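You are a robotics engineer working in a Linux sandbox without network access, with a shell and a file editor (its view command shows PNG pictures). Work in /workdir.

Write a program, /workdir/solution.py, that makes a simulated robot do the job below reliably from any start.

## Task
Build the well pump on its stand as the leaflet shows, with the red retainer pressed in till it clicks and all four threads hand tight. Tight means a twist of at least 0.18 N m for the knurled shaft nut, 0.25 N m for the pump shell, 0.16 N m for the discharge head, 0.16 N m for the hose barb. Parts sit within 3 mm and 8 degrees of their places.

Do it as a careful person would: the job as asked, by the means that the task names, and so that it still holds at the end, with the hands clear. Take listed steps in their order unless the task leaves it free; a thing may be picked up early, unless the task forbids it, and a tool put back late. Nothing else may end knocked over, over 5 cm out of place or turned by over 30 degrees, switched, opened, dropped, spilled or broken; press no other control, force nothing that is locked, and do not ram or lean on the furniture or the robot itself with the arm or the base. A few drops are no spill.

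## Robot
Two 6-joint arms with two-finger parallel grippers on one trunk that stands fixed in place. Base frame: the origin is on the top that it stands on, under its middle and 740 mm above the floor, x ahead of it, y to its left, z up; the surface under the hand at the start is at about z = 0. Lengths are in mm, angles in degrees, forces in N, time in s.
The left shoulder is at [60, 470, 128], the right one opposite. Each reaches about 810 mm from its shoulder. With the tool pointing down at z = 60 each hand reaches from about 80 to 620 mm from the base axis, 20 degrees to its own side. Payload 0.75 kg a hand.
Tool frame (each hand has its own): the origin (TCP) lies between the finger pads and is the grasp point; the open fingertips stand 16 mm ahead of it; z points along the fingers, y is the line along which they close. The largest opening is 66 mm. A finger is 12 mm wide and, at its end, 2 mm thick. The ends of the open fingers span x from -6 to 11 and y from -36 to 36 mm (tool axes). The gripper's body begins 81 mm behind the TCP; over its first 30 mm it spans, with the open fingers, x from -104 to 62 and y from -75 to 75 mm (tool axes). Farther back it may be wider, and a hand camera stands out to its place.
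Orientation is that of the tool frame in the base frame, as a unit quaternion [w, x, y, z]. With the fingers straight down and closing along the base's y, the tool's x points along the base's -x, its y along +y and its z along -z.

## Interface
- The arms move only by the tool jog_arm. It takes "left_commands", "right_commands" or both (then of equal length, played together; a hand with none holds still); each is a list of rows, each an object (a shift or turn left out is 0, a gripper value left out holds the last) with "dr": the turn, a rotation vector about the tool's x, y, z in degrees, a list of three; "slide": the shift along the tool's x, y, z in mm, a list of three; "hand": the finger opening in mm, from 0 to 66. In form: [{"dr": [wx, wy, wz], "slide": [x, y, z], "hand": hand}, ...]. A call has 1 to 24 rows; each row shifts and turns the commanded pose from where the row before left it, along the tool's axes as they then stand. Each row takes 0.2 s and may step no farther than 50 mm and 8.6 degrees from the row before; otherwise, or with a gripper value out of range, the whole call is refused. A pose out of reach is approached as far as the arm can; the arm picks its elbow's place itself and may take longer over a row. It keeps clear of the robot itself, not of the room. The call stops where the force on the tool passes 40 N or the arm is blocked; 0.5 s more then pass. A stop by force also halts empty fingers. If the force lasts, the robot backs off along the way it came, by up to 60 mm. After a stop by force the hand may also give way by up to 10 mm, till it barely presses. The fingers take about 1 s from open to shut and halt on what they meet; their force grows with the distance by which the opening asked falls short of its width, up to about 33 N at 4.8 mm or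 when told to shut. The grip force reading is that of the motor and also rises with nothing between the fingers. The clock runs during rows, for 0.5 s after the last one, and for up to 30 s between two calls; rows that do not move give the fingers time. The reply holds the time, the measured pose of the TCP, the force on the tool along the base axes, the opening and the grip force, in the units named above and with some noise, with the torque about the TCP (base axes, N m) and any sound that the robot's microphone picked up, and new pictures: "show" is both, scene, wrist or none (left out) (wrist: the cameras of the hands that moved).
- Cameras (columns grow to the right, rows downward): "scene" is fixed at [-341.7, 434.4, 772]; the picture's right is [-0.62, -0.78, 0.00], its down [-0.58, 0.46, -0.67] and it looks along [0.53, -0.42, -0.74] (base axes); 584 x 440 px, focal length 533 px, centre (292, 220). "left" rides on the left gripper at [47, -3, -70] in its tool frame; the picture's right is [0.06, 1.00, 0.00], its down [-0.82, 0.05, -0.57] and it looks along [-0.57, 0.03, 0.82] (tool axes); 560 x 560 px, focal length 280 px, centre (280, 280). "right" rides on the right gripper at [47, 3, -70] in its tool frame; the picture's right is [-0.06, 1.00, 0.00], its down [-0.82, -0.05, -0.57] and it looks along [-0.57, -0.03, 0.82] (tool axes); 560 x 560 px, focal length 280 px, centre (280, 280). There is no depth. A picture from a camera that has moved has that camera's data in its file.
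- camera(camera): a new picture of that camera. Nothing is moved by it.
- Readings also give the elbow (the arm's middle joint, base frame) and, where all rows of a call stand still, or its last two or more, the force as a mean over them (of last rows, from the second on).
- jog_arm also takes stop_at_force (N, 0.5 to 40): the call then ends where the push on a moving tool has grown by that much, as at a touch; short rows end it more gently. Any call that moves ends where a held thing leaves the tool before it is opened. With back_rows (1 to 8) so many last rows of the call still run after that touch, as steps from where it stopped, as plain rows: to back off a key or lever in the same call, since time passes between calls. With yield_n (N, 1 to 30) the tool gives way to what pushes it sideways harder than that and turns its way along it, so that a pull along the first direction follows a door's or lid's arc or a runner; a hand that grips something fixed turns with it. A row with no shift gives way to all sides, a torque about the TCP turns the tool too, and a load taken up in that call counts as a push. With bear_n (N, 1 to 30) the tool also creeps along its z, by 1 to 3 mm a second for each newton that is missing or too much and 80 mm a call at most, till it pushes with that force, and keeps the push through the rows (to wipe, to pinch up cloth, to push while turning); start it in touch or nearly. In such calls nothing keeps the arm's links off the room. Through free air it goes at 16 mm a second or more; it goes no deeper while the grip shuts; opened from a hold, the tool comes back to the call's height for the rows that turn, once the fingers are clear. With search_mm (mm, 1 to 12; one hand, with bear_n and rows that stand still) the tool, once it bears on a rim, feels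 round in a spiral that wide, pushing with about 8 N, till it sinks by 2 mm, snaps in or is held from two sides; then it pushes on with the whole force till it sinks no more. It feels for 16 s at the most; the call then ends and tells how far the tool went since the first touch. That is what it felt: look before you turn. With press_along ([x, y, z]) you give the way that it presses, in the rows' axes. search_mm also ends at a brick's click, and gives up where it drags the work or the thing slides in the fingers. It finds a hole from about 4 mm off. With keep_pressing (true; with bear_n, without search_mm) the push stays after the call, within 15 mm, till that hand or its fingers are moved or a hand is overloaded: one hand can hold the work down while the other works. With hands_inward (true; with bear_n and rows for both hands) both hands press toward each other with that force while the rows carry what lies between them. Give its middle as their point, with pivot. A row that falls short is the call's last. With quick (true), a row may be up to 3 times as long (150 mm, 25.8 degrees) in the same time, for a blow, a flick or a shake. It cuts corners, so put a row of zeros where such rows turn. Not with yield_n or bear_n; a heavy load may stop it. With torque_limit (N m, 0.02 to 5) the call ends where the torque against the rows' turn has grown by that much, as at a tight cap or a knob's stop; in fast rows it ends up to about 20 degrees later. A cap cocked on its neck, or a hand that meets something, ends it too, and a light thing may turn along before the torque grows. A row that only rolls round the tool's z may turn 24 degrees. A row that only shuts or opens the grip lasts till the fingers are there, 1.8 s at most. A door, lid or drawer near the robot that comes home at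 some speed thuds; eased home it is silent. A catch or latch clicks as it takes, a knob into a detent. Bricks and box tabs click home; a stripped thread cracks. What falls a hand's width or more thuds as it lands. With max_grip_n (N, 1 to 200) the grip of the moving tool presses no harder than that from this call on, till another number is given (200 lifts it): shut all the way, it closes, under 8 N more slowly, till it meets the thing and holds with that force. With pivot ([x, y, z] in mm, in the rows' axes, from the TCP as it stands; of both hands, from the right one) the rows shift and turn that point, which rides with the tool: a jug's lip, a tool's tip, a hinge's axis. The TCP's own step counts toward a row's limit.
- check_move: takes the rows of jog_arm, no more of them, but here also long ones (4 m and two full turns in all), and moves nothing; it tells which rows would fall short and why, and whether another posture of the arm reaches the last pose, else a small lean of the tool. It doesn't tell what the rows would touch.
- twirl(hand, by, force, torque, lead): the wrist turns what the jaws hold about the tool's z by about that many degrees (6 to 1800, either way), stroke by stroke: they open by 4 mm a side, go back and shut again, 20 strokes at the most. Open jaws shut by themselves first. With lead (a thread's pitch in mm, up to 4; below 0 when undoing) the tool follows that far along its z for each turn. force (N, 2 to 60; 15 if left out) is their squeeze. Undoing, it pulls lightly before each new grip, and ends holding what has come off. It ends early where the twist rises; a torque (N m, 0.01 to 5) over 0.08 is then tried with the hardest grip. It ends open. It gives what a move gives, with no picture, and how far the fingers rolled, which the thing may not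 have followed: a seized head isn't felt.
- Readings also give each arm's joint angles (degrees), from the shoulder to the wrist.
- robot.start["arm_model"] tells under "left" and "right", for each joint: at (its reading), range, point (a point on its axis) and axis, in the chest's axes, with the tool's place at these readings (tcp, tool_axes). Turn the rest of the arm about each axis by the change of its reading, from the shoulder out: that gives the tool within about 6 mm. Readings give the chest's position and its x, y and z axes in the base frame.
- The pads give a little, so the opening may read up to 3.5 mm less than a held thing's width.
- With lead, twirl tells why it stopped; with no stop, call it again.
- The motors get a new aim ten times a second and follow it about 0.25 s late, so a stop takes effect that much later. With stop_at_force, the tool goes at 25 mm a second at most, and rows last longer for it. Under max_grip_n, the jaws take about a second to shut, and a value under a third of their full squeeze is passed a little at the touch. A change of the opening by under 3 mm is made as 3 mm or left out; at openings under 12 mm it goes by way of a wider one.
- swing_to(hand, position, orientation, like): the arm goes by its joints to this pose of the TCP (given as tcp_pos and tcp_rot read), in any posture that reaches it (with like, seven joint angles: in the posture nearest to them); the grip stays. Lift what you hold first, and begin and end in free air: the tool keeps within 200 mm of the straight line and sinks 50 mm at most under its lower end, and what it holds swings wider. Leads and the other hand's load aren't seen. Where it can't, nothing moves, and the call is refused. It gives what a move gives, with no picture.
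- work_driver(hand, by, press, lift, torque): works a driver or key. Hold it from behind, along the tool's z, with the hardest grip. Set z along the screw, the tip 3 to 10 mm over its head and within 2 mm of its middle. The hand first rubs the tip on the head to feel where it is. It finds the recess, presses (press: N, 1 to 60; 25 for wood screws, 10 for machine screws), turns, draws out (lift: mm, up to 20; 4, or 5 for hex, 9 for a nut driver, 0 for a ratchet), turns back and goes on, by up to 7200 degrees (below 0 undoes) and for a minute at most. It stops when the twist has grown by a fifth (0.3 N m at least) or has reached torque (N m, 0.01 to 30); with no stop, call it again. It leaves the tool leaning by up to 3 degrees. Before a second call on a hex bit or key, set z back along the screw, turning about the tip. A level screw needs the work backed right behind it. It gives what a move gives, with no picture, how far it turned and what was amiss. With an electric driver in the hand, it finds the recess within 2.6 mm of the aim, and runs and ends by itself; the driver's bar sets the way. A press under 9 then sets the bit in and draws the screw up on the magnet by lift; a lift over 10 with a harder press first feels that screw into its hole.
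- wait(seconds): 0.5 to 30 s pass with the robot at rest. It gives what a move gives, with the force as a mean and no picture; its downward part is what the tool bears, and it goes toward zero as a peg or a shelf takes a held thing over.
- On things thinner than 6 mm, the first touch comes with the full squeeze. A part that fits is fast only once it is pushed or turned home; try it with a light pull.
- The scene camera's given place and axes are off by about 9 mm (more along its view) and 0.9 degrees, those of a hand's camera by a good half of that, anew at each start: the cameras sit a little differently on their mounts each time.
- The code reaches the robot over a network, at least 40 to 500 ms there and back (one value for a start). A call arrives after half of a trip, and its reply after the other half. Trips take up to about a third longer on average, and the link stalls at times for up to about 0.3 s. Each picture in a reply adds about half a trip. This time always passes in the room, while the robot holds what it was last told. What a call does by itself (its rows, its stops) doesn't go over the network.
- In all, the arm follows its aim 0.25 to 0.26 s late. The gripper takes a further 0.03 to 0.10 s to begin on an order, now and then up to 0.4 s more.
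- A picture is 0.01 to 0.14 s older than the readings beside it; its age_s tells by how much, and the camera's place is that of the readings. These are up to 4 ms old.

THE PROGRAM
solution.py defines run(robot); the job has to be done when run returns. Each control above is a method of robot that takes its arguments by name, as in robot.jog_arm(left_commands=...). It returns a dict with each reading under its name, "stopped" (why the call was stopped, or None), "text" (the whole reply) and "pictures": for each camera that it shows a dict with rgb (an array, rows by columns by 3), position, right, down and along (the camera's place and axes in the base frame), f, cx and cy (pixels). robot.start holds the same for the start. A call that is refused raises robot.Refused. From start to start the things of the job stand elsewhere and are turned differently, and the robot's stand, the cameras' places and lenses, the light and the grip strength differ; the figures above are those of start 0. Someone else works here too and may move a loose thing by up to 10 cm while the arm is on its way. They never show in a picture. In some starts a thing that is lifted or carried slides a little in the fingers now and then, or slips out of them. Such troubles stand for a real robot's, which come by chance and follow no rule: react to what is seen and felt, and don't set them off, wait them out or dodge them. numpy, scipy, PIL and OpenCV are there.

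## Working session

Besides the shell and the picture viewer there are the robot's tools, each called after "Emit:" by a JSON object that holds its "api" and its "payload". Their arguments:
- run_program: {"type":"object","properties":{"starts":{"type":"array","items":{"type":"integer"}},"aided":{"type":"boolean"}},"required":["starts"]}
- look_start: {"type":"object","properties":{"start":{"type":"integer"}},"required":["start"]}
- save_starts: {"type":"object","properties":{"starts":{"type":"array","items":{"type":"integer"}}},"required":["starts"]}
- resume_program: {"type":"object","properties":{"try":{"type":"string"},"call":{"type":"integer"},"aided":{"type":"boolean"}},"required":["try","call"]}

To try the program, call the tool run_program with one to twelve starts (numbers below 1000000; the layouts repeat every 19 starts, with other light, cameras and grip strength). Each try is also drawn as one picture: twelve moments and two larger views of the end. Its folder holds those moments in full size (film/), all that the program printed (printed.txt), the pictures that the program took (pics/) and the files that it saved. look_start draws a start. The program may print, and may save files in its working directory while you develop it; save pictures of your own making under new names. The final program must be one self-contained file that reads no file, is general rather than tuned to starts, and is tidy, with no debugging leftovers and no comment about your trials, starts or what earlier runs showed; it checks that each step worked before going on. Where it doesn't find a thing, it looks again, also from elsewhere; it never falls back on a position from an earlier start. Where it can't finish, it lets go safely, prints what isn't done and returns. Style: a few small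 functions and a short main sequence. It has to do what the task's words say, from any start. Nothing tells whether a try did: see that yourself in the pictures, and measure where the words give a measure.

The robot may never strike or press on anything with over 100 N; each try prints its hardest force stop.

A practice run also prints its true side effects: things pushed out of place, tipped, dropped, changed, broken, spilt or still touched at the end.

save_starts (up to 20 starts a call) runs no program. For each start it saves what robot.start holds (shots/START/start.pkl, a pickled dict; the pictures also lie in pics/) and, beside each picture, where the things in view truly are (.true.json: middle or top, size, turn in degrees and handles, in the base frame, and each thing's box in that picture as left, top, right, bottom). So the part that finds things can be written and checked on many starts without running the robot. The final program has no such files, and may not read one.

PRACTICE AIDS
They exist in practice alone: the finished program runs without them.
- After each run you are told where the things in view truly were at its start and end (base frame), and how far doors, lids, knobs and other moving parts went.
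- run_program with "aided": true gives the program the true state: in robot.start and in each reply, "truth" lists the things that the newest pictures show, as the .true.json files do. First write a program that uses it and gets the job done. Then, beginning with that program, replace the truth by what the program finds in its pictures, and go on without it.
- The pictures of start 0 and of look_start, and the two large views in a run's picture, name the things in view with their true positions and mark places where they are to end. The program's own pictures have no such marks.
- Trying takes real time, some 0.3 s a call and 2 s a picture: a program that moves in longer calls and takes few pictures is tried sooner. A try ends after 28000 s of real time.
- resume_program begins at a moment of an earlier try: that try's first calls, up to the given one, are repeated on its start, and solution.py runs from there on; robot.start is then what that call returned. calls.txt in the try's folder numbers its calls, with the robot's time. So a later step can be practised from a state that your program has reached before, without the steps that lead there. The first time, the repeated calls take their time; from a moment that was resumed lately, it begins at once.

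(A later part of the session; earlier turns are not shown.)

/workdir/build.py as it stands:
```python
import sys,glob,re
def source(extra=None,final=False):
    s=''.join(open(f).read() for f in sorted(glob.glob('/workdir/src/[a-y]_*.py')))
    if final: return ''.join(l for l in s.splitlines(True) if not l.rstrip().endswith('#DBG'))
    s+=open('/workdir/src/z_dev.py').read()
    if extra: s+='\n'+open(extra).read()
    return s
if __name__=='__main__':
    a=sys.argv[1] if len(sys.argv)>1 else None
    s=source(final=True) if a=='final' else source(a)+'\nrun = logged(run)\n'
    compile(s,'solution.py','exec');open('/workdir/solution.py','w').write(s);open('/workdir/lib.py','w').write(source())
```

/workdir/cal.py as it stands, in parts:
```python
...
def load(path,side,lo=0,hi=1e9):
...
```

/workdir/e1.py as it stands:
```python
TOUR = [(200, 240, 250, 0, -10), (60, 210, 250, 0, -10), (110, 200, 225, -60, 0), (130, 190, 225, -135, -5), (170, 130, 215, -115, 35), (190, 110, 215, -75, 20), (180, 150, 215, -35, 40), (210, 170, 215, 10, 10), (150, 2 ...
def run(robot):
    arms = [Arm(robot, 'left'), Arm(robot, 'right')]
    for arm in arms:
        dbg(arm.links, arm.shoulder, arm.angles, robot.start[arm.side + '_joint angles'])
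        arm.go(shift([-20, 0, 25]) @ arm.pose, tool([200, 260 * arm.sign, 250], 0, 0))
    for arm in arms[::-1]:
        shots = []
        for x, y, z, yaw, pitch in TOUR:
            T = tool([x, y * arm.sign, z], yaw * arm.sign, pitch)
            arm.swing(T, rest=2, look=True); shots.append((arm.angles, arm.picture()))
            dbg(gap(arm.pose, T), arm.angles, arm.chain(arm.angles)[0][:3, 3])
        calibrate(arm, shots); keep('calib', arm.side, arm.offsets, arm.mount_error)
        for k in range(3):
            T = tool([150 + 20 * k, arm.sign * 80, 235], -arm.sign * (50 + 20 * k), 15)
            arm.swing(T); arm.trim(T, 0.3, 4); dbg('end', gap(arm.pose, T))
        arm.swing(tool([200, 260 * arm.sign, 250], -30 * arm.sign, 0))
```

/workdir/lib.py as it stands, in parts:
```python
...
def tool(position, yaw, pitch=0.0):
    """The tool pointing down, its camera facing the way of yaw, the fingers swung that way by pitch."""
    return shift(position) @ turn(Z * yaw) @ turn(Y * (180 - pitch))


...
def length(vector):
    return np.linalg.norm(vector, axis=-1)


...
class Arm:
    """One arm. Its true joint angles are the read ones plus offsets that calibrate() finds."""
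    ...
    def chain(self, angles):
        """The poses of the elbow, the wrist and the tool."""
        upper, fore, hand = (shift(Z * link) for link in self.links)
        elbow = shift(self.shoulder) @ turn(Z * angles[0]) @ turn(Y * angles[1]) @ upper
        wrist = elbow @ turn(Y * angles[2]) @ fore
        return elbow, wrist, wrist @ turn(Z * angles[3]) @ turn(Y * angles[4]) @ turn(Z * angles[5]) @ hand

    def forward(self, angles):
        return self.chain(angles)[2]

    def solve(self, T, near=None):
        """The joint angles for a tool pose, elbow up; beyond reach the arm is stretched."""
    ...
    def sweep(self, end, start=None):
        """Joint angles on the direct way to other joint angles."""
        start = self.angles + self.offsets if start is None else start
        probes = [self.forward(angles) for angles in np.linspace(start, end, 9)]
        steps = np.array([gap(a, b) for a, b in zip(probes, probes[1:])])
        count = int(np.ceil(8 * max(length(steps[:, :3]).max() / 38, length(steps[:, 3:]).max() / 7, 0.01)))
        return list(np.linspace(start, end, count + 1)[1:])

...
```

```bash
cd /workdir && ls && wc -l src/*.py e1.py build.py
```

```text
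ba.py
base0.py
build.py
cal.py
dev0.py
dump.py
e1.py
fit.py
fr.py
fr2.py
g2.py
g3.py
g4.py
geo.py
kin.py
lib.py
mont.py
pics
runs
sfm.py
shots
solution.py
src
start0
tmp
   80 src/a_head.py
  152 src/b_arm.py
   55 src/c_calib.py
   32 src/z_dev.py
   17 e1.py
   11 build.py
  347 total
```

```bash
cd /workdir && cat src/a_head.py src/b_arm.py
```

```text
"""Builds the well pump on its stand.

Each arm first calibrates itself from its own pictures. Every part is then found and measured by fitting its
outline to the hand camera's pictures, picked, measured again in the fingers, and brought onto the pump's axis.
Lengths are in mm, angles in degrees; a pose is a 4 x 4 matrix in the base frame.
"""
import cv2
import numpy as np
from scipy.spatial.transform import Rotation

X, Y, Z = np.eye(3)


class Trouble(Exception):
    """A step did not work."""


# ---------------------------------------------------------------- poses

def turn(vector):
    """The pose that turns by a rotation vector."""
    T = np.eye(4)
    T[:3, :3] = cv2.Rodrigues(np.radians(np.asarray(vector, float)))[0]
    return T


def shift(vector):
    T = np.eye(4)
    T[:3, 3] = vector
    return T


def pose(position, axes):
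    T = shift(position)
    T[:3, :3] = Rotation.from_matrix(axes).as_matrix()
    return T


def inverse(T):
    return np.linalg.inv(T)


def apply(T, points):
    return np.asarray(points, float) @ T[:3, :3].T + T[:3, 3]


def turn_of(T):
    return Rotation.from_matrix(T[:3, :3]).as_rotvec(degrees=True)


def gap(A, B):
    """The shift and the turn, along the base axes, that lead from pose A to pose B."""
    return np.r_[B[:3, 3] - A[:3, 3], turn_of(B @ inverse(A))]


def nudged(T, step):
    """T shifted and turned about its own origin, along the base axes."""
    return shift(T[:3, 3] + step[:3]) @ turn(step[3:]) @ shift(-T[:3, 3]) @ T


def tool(position, yaw, pitch=0.0):
    """The tool pointing down, its camera facing the way of yaw, the fingers swung that way by pitch."""
    return shift(position) @ turn(Z * yaw) @ turn(Y * (180 - pitch))


def wrap(angle, period=360.0):
    return (angle + period / 2) % period - period / 2


def length(vector):
    return np.linalg.norm(vector, axis=-1)


def tilt_of(T):
    return np.degrees(np.arccos(np.clip(T[2, 2], -1, 1)))


def yaw_of(vector):
    return np.degrees(np.arctan2(vector[1], vector[0]))


# ---------------------------------------------------------------- arms

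STICTION = np.array([0.26, 0.39, 0.46, 0.11, 0.11, 0.33])   # how far each joint trails its command
FULL_OPEN = 66.0


class Arm:
    """One arm. Its true joint angles are the read ones plus offsets that calibrate() finds."""

    def __init__(self, robot, side):
        self.robot, self.side = robot, side
        self.sign = 1 if side == 'left' else -1
        model = robot.start['arm_model'][side]
        points = np.array(model['point'] + [model['tcp']]) + robot.start['chest position'][2] * Z
        self.shoulder = points[1]
        self.links = length(np.diff(points[[1, 3, 5, 7]], axis=0))
        self.offsets, self.mount_error = np.zeros(6), np.eye(4)
        self.angles, self.lag = np.zeros(6), np.zeros(6)
        self.read(robot.start)
        self.command = self.angles - self.sag(self.angles)

    def chain(self, angles):
        """The poses of the elbow, the wrist and the tool."""
        upper, fore, hand = (shift(Z * link) for link in self.links)
        elbow = shift(self.shoulder) @ turn(Z * angles[0]) @ turn(Y * angles[1]) @ upper
        wrist = elbow @ turn(Y * angles[2]) @ fore
        return elbow, wrist, wrist @ turn(Z * angles[3]) @ turn(Y * angles[4]) @ turn(Z * angles[5]) @ hand

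    def forward(self, angles):
        return self.chain(angles)[2]

    def solve(self, T, near=None):
        """The joint angles for a tool pose, elbow up; beyond reach the arm is stretched."""
        upper, fore, hand = self.links
        wrist = T[:3, 3] - hand * T[:3, 2] - self.shoulder
        span = min(length(wrist), upper + fore - 0.01)
        bend = np.arccos((span ** 2 - upper ** 2 - fore ** 2) / (2 * upper * fore))
        lean = np.arctan2(length(wrist[:2]), wrist[2]) - np.arctan2(fore * np.sin(bend), upper + fore * np.cos(bend))
        arm = np.r_[yaw_of(wrist), np.degrees([lean, bend])]
        R = (turn(Z * arm[0]) @ turn(Y * (arm[1] + arm[2]))).T @ T
        angles = np.r_[arm, yaw_of(R[:, 2]), tilt_of(R), yaw_of([-R[2, 0], R[2, 1]])]
        if near is not None:
            angles[5] = near[5] + wrap(angles[5] - near[5])
        return angles

    @staticmethod
    def sag(angles):
        """How far the shoulder and the elbow give way under the arm's weight."""
        upper, fore = np.sin(np.radians([angles[1], angles[1] + angles[2]]))
        return np.array([0, 0.75 * upper + 0.55 * fore, 0.65 * fore, 0, 0, 0])

    def read(self, reply):
        w, x, y, z = reply[self.side + '_tcp_rot']
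        read = pose(reply[self.side + '_tcp_pos'], Rotation.from_quat([x, y, z, w]).as_matrix())
        self.angles = self.solve(read, self.angles)
        self.width = reply[self.side + '_width']
        self.reply = reply

    @property
    def pose(self):
        return self.forward(self.angles + self.offsets)

    @property
    def aim(self):
        """Where the tool would come to rest if nothing held it back."""
        return self.forward(self.command + self.sag(self.command) - self.lag + self.offsets)

    def rows(self, path):
        """The rows for a path of true joint angles, each joint led ahead by what it trails."""
        rows = []
        for angles in path:
            wanted = angles - self.offsets - self.sag(angles - self.offsets)
            step = wanted - (self.command - self.lag)
            moving = abs(step) > 0.04
            self.lag = np.where(moving, STICTION * np.sign(step), self.lag)
            command = np.where(moving, wanted + self.lag, self.command)
            move = inverse(self.forward(self.command)) @ self.forward(command)
            rows.append({'slide': move[:3, 3].round(3).tolist(), 'dr': turn_of(move).round(4).tolist()})
            self.command = command
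        return rows

    def jog(self, rows, touching=False, look=False, **options):
        """Plays rows. Returns False if they were cut short."""
        for first in range(0, len(rows), 24):
            show = 'wrist' if look and first + 24 >= len(rows) else 'none'
            reply = self.robot.jog_arm(**{self.side + '_commands': rows[first:first + 24]}, show=show, **options)
            self.read(reply)
            cut = bool(reply['stopped']) or 'out of reach' in reply['text']
            if cut:
                dbg('CUT', self.side, [l for l in reply['text'].split('\n') if 'stopped' in l or 'reach' in l])  #DBG
                self.command, self.lag = self.angles, np.zeros(6)
                return False
        if not touching:
            self.command = self.angles - self.sag(self.angles) + self.lag
        return True

    def line(self, *poses, step=30.0):
        """Joint angles along straight lines through the poses."""
        path, start = [self.command + self.sag(self.command) - self.lag + self.offsets], self.aim
        for end in poses:
            way = gap(start, end)
            count = int(np.ceil(max(length(way[:3]) / step, length(way[3:]) / 6, 0.01)))
            for k in range(count):
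                path.append(self.solve(nudged(start, way * (k + 1) / count), path[-1]))
            start = end
        return path[1:]

    def sweep(self, end, start=None):
        """Joint angles on the direct way to other joint angles."""
        start = self.angles + self.offsets if start is None else start
        probes = [self.forward(angles) for angles in np.linspace(start, end, 9)]
        steps = np.array([gap(a, b) for a, b in zip(probes, probes[1:])])
        count = int(np.ceil(8 * max(length(steps[:, :3]).max() / 38, length(steps[:, 3:]).max() / 7, 0.01)))
        return list(np.linspace(start, end, count + 1)[1:])

    def follow(self, path, hand=None, rest=1, **options):
        rows = self.rows(path) + [{'slide': [0, 0, 0]}] * rest
        if hand is not None:
            rows[0] = dict(rows[0], hand=float(hand))
        return self.jog(rows, **options)

    def go(self, *poses, step=30.0, **options):
        return self.follow(self.line(*poses, step=step), **options)

    def swing(self, T, **options):
        return self.follow(self.sweep(self.solve(T)), **options)

    def trim(self, T, tolerance=0.5, tries=3):
        """Takes out what is left of the error, mainly with the wrist, whose joints stick least."""
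        for _ in range(tries):
            error = gap(self.pose, T)
            dbg('trim', error)  #DBG
            if length(error[:2]) < tolerance and abs(error[2]) < 2.5 * tolerance and length(error[3:]) < 1.2:
                return
            now = self.angles + self.offsets
            weights = np.array([4, 4, 1.2, 1.5, 1.5, 1])
            J = np.array([gap(self.pose, self.forward(now + d)) for d in np.eye(6) * 0.1]).T * 10 * weights[:, None]
            step = np.linalg.solve(J.T @ J + np.diag([6, 6, 6, 0.01, 0.01, 0.01]), J.T @ (error * weights))
            step[:3] *= abs(step[:3]) > 0.12
            step[3:] = np.linalg.lstsq(J[:, 3:], error * weights - J[:, :3] @ step[:3], rcond=None)[0]
            self.follow([now + step])

    def picture(self):
        """The hand camera's picture of this moment."""
        if self.side not in self.reply.get('pictures', {}):
            self.reply = dict(self.reply, pictures=self.robot.camera(camera=self.side)['pictures'])
        return self.reply['pictures'][self.side]

    def look(self):
        return View(self.picture(), self)
```

```bash
cd /workdir && cat src/c_calib.py src/z_dev.py e1.py build.py
```

```text
# ---------------------------------------------------------------- calibration

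def camera_of(picture):
    return pose(picture['position'], np.array([picture['right'], picture['down'], picture['along']]).T)


def feature_matches(pictures):
    """Points seen twice: the two pictures' numbers and the two lines of sight in the camera's axes."""
    sift = cv2.SIFT_create(1500, contrastThreshold=0.02, enable_precise_upscale=True)
    found, matches = [], []
    for i, picture in enumerate(pictures):
        points, looks = sift.detectAndCompute(cv2.cvtColor(picture['rgb'], cv2.COLOR_RGB2GRAY), None)
        pixels = np.array([p.pt for p in points]) + 0.5 - (picture['cx'], picture['cy'])
        rays = np.c_[pixels / picture['f'], np.ones(len(points))]
        for j, (other_rays, other_looks) in enumerate(found):
            for best, second in cv2.BFMatcher().knnMatch(looks, other_looks, k=2):
                a, b = rays[best.queryIdx], other_rays[best.trainIdx]
                if best.distance < 0.7 * second.distance and length(a - b) > 0.015:
                    matches.append([i, j, *a, *b])
        found.append((rays, looks))
    matches = np.array(matches)
    return matches[:, 0].astype(int), matches[:, 1].astype(int), matches[:, 2:5], matches[:, 5:]


def calibrate(arm, shots):
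    """Finds the joint offsets and the camera's true mount under which matched lines of sight meet."""
    first, second, rays_a, rays_b = feature_matches([picture for _, picture in shots])
    mounts = [inverse(arm.forward(angles)) @ camera_of(picture) for angles, picture in shots]

    def misses(values):
        error = nudged(np.eye(4), values[6:])
        cameras = np.array([arm.forward(angles + values[:6]) @ error @ mount
                            for (angles, _), mount in zip(shots, mounts)])
        a = np.einsum('nij,nj->ni', cameras[first, :3, :3], rays_a)
        b = np.einsum('nij,nj->ni', cameras[second, :3, :3], rays_b)
        base = cameras[first, :3, 3] - cameras[second, :3, 3]
        line_a = np.einsum('nji,nj->ni', cameras[first, :3, :2], np.cross(base, b))
        line_b = np.einsum('nji,nj->ni', cameras[second, :3, :2], np.cross(base, a))
        return shots[0][1]['f'] * (np.cross(base, b) * a).sum(1) / np.hypot(length(line_a), length(line_b) + 1e-6)

    expected = np.array([0.01, 0.5, 0.5, 2, 2, 2, 5, 5, 5, 0.5, 0.5, 0.5])
    pairs = first * len(shots) + second
    share = np.minimum(1, 40 / np.bincount(pairs)[pairs])
    values = np.zeros(12)
    for scale in (10, 10, 8, 5, 3, 2, 1.5, 1, 1, 0.7, 0.7, 0.7):
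        miss = misses(values)
        J = np.array([(misses(values + d) - miss) * 1e3 for d in np.eye(12) * 1e-3]).T
        weight = share / (2 * scale * (1 + (miss / scale) ** 2)) ** 2
        normal = J.T @ (J * weight[:, None]) + np.diag(expected ** -2.0)
        values -= np.linalg.solve(normal, J.T @ (weight * miss) + values / expected ** 2)
    arm.offsets, arm.mount_error = values[:6], nudged(np.eye(4), values[6:])
    dbg('calib', arm.side, values, len(miss), (abs(miss) < 1).sum(), np.median(abs(miss)[abs(miss) < 2]), np.sqrt(np.diag(inverse(normal))))  #DBG
    return (abs(miss) < 1).sum() > 150


import pickle, traceback, time
np.set_printoptions(precision=2, suppress=True, linewidth=220)
class Log:
    def __init__(s, robot):
        s._r = robot; s.start = robot.start; s.Refused = robot.Refused; s.calls = [('start', {}, robot.start)]
    def __getattr__(s, n):
        f = getattr(s._r, n)
        def g(**k):
            r = f(**k); s.calls.append((n, k, r)); return r
        return g
_LOG = {'robot': None, 'lines': [], 'data': []}
def dbg(*a):
    r = _LOG['robot']
    head = '' if r is None else '%d %.0fs ' % (len(r.calls) - 1, next(c[2]['time'] for c in r.calls[::-1] if 'time' in c[2]))
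    line = head + ' '.join(('%.2f' % x if isinstance(x, (float, np.floating)) else ' '.join(str(x).split())) for x in a)
    if r is None:
        if _LOG.get('echo', True): print(line)
    else: _LOG['lines'].append(line)
def keep(*a):
    r = _LOG['robot']
    if r is not None: _LOG['data'].append((len(r.calls) - 1,) + a)
def logged(main):
    def run(robot):
        robot = _LOG['robot'] = Log(robot); _LOG['lines'].clear(); _LOG['data'].clear()
        try: main(robot)
        except Exception:
            dbg(traceback.format_exc()); print(traceback.format_exc()[-600:])
        finally:
            open('dbg.txt', 'w').write('\n'.join(_LOG['lines']) + '\n')
            pickle.dump(robot.calls, open('log.pkl', 'wb')); pickle.dump(_LOG['data'], open('data.pkl', 'wb'))
    return run
TOUR = [(200, 240, 250, 0, -10), (60, 210, 250, 0, -10), (110, 200, 225, -60, 0), (130, 190, 225, -135, -5), (170, 130, 215, -115, 35), (190, 110, 215, -75, 20), (180, 150, 215, -35, 40), (210, 170, 215, 10, 10), (150, 220, 215, -75, 45), (170, 220, 240, -45, -15)]
def run(robot):
    arms = [Arm(robot, 'left'), Arm(robot, 'right')]
    for arm in arms:
        dbg(arm.links, arm.shoulder, arm.angles, robot.start[arm.side + '_joint angles'])
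        arm.go(shift([-20, 0, 25]) @ arm.pose, tool([200, 260 * arm.sign, 250], 0, 0))
    for arm in arms[::-1]:
        shots = []
        for x, y, z, yaw, pitch in TOUR:
            T = tool([x, y * arm.sign, z], yaw * arm.sign, pitch)
            arm.swing(T, rest=2, look=True); shots.append((arm.angles, arm.picture()))
            dbg(gap(arm.pose, T), arm.angles, arm.chain(arm.angles)[0][:3, 3])
        calibrate(arm, shots); keep('calib', arm.side, arm.offsets, arm.mount_error)
        for k in range(3):
            T = tool([150 + 20 * k, arm.sign * 80, 235], -arm.sign * (50 + 20 * k), 15)
            arm.swing(T); arm.trim(T, 0.3, 4); dbg('end', gap(arm.pose, T))
        arm.swing(tool([200, 260 * arm.sign, 250], -30 * arm.sign, 0))
import sys,glob,re
def source(extra=None,final=False):
    s=''.join(open(f).read() for f in sorted(glob.glob('/workdir/src/[a-y]_*.py')))
    if final: return ''.join(l for l in s.splitlines(True) if not l.rstrip().endswith('#DBG'))
    s+=open('/workdir/src/z_dev.py').read()
    if extra: s+='\n'+open(extra).read()
    return s
if __name__=='__main__':
    a=sys.argv[1] if len(sys.argv)>1 else None
    s=source(final=True) if a=='final' else source(a)+'\nrun = logged(run)\n'
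    compile(s,'solution.py','exec');open('/workdir/solution.py','w').write(s);open('/workdir/lib.py','w').write(source())
```

View /workdir/start0/pics/000_scene.png

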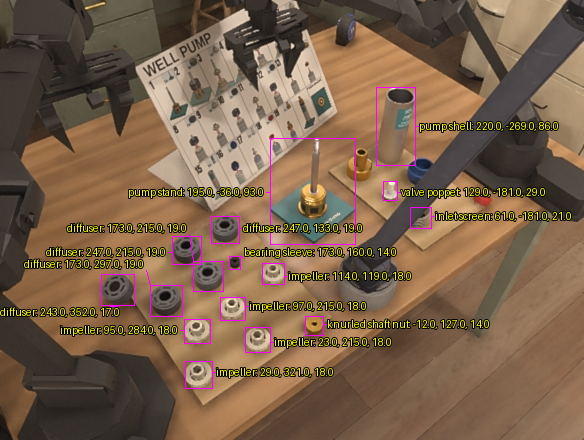

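```bash
cd /workdir && cat geo.py mont.py dump.py; ls runs; cat shots/0/pics/*scene.true.json | head -c 1800
```

```text
from cal import *
CAL=pickle.load(open('tmp/cal0.pkl','rb'))
def getviews(side,path='runs/005_start0/log.pkl',dq0=None,lo=0,hi=1e9):
    k,V,mc,mR=load(path,side,lo,hi);x,mc,mR=CAL[side];x=x.copy();x[0]={'left':0,'right':0}[side] if dq0 is None else dq0
    for v in V: v['c'],v['R']=campose(k,v['q'],x,mc,mR);v['p'],v['Rt']=k.fk(v['q']+x[:6])
    return {v['i']:v for v in V}
def proj(v,X):
    Y=(np.asarray(X,float)-v['c'])@v['R'];return Y[...,:2]/Y[...,2:]*v['f']+279.5
def plane(v,o,a,b,ra,rb,s,grid=10):
    A,B=np.meshgrid(np.arange(ra[0],ra[1],1/s),np.arange(rb[1],rb[0],-1/s))
    uv=proj(v,np.array(o)+A[...,None]*a+B[...,None]*b).astype(np.float32)
    im=cv2.remap(v['rgb'],uv[...,0],uv[...,1],cv2.INTER_CUBIC)[...,::-1].copy()
    if grid:
        for g in range(-500,500,grid):
            if ra[0]<g<ra[1]: x=int(round((g-ra[0])*s));im[::4,x]=(0,255,0);cv2.putText(im,str(g),(x-8,10),0,.35,(0,255,255))
            if rb[0]<g<rb[1]: y=int(round((rb[1]-g)*s));im[y,::4]=(0,255,0);cv2.putText(im,str(g),(0,y+3),0,.35,(0,255,255))
    return im
def tile(ims,cols,out='tmp/m.png'):
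    h=max(i.shape[0] for i in ims);w=max(i.shape[1] for i in ims);W=np.zeros((h*((len(ims)+cols-1)//cols),w*cols,3),np.uint8)
    for j,i in enumerate(ims): W[h*(j//cols):h*(j//cols)+i.shape[0],w*(j%cols):w*(j%cols)+i.shape[1]]=i
    cv2.imwrite(out,W)
X,Y,Z=np.eye(3)
if __name__=='__main__':
    Lf=getviews('left');Rg=getviews('right')
    tile([plane(Lf[130],(195,-36,12),X,Y,(-90,90),(-90,90),3),plane(Lf[127],(195,-36,12),X,Y,(-90,90),(-90,90),3),plane(Rg[141],(195,-36,12),X,Y,(-90,90),(-90,90),3),
          plane(Lf[136],(173,215,30),X,Y,(-45,45),(-45,45),6),plane(Lf[135],(97,215,28),X,Y,(-45,45),(-45,45),6),plane(Rg[141],(61,-181,34),X,Y,(-45,45),(-45,45),6)],3)
import sys
from PIL import Image
def mont(files,out,cols=3,scale=1.0,rot=False,crop=None):
    ims=[Image.open(f).convert('RGB') for f in files]
    if crop: ims=[i.crop(crop) for i in ims]
    if rot: ims=[i.rotate(180) for i in ims]
    ims=[i.resize((int(i.width*scale),int(i.height*scale)),Image.LANCZOS) for i in ims]
    w=max(i.width for i in ims);h=max(i.height for i in ims)
    W=Image.new('RGB',(w*cols,h*((len(ims)+cols-1)//cols)))
    for j,im in enumerate(ims): W.paste(im,(w*(j%cols),h*(j//cols)))
    W.save(out)
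if __name__=='__main__':
    import argparse
    p=argparse.ArgumentParser();p.add_argument('files',nargs='+');p.add_argument('-o',default='tmp/m.png');p.add_argument('-c',type=int,default=3);p.add_argument('-s',type=float,default=1);p.add_argument('-r',action='store_true');p.add_argument('-x',type=int,nargs=4)
    a=p.parse_args();mont(a.files,a.o,a.c,a.s,a.r,a.x)
import pickle,sys,os
from PIL import Image
def pics(path):
    L=pickle.load(open(path,'rb'));out=[]
    for i,(n,a,r) in enumerate(L):
        for c,p in r.get('pictures',{}).items(): out.append((i,c,p,r))
    return L,out
if __name__=='__main__':
    L,P=pics(sys.argv[1]+'/log.pkl'); os.makedirs('tmp/p',exist_ok=True); os.system('rm -f tmp/p/*')
    for k,(i,c,p,r) in enumerate(P): Image.fromarray(p['rgb']).save(f'tmp/p/{k:03d}.png')
    print(' '.join(f'{k}:{i}{c[0]}' for k,(i,c,p,r) in enumerate(P)))
002_start0
003_start0
004_start0
004_start15
005_start0
{"time_s": 0.0, "things": [{"name": "pump stand", "centre": [195.0, -36.0, 93.0], "size": [120.0, 120.0, 186.0], "yaw": -82.0, "tilt": 0, "foot_top_z": [0.0, 186.0], "box": [270, 138, 355, 244]}, {"name": "impeller", "centre": [95.0, 284.0, 18.0], "size": [39.0, 40.0, 20.0], "yaw": 66.0, "tilt": 0, "foot_top_z": [8.0, 28.0], "box": [184, 319, 210, 343]}, {"name": "diffuser", "centre": [243.0, 352.0, 17.0], "size": [49.0, 49.0, 22.0], "yaw": 162.0, "tilt": 14, "foot_top_z": [-2.0, 35.0], "box": [101, 274, 134, 305]}, {"name": "impeller", "centre": [97.0, 215.0, 18.0], "size": [39.0, 40.0, 20.0], "yaw": -90.0, "tilt": 0, "foot_top_z": [8.0, 28.0], "box": [220, 297, 245, 320]}, {"name": "diffuser", "centre": [247.0, 215.0, 19.0], "size": [49.0, 49.0, 22.0], "yaw": -90.0, "tilt": 0, "foot_top_z": [8.0, 31.0], "box": [172, 236, 201, 264]}, {"name": "impeller",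 "centre": [114.0, 119.0, 18.0], "size": [39.0, 40.0, 20.0], "yaw": 12.0, "tilt": 0, "foot_top_z": [8.0, 28.0], "box": [262, 263, 284, 284]}, {"name": "diffuser", "centre": [247.0, 133.0, 19.0], "size": [49.0, 49.0, 22.0], "yaw": -90.0, "tilt": 0, "foot_top_z": [8.0, 31.0], "box": [211, 216, 239, 243]}, {"name": "impeller", "centre": [29.0, 321.0, 18.0], "size": [39.0, 40.0, 20.0], "yaw": -173.0, "tilt": 0, "foot_top_z": [8.0, 28.0], "box": [185, 361, 212, 388]}, {"name": "diffuser", "centre": [173.0, 297.0, 19.0], "size": [49.0, 49.0, 22.0], "yaw": -90.0, "tilt": 0, "foot_top_z": [8.0, 31.0], "box": [150, 285, 182, 316]}, {"name": "impeller", "centre": [23.0, 215.0, 18.0], "size": [39.0, 40.0, 20.0], "yaw": -90.0, "tilt": 0, "foot_top_z": [8.0, 28.0], "box": [245, 327, 270, 352]}, {"name": "diffuser", "centre": [173.0, 215.0, 19.0], "size": [49.0, 49.0, 22.0], "yaw": -90.0, "tilt": 0, "foot_top_z": [8.0, 31.0], "box": 
```

```bash
cd /workdir && sed -i 's/(150, 220, 215, -75, 45)/(170, 110, 225, -75, 40)/' e1.py && python build.py e1.py && cat > t1.py <<'E'
from lib import *
import pickle
from solution import TOUR
class R: start=pickle.load(open('shots/0/start.pkl','rb'))
a=Arm(R,'left')
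prev=a.solve(tool([200,260,250],0,0))
for x,y,z,yaw,p in TOUR:
    q=a.solve(tool([x,y,z],yaw,p));path=np.array(a.sweep(q,prev))
    el=np.array([a.chain(k)[0][:3,3] for k in path]);tp=np.array([a.chain(k)[2][:3,3] for k in path])
    print(q.round(),len(path),el[:,1].max().round(),tp[:,2].min().round(), length(a.forward(q)[:3,3]-[x,y,z]).round(1));prev=q
E
python t1.py
```

```text
[-53.  -2.  90.  -8.  99. -54.] 2 494.0 250.0 0.0
[-82.  -7.  94. -10.  94. -83.] 4 507.0 250.0 0.0
[-80.  -5.  96.   0.  88. -20.] 9 506.0 225.0 0.0
[-79.  -0.  92.   4.  91.  56.] 11 493.0 225.0 0.0
[-56.  -2. 103. -33.  64.  70.] 7 479.0 209.0 0.0
[-69.   3.  93.  -2.  64.   7.] 7 476.0 209.0 0.0
[-87.  -9. 111.  37.  57. -67.] 7 517.0 208.0 0.0
[-69.   5.  89.  10.  84. -80.] 9 508.0 212.0 0.0
[-72.  -9. 109.  -3.  40.   5.] 14 515.0 210.0 0.0
[-63.   4.  86.  -5. 104. -18.] 9 508.0 212.0 0.0
```

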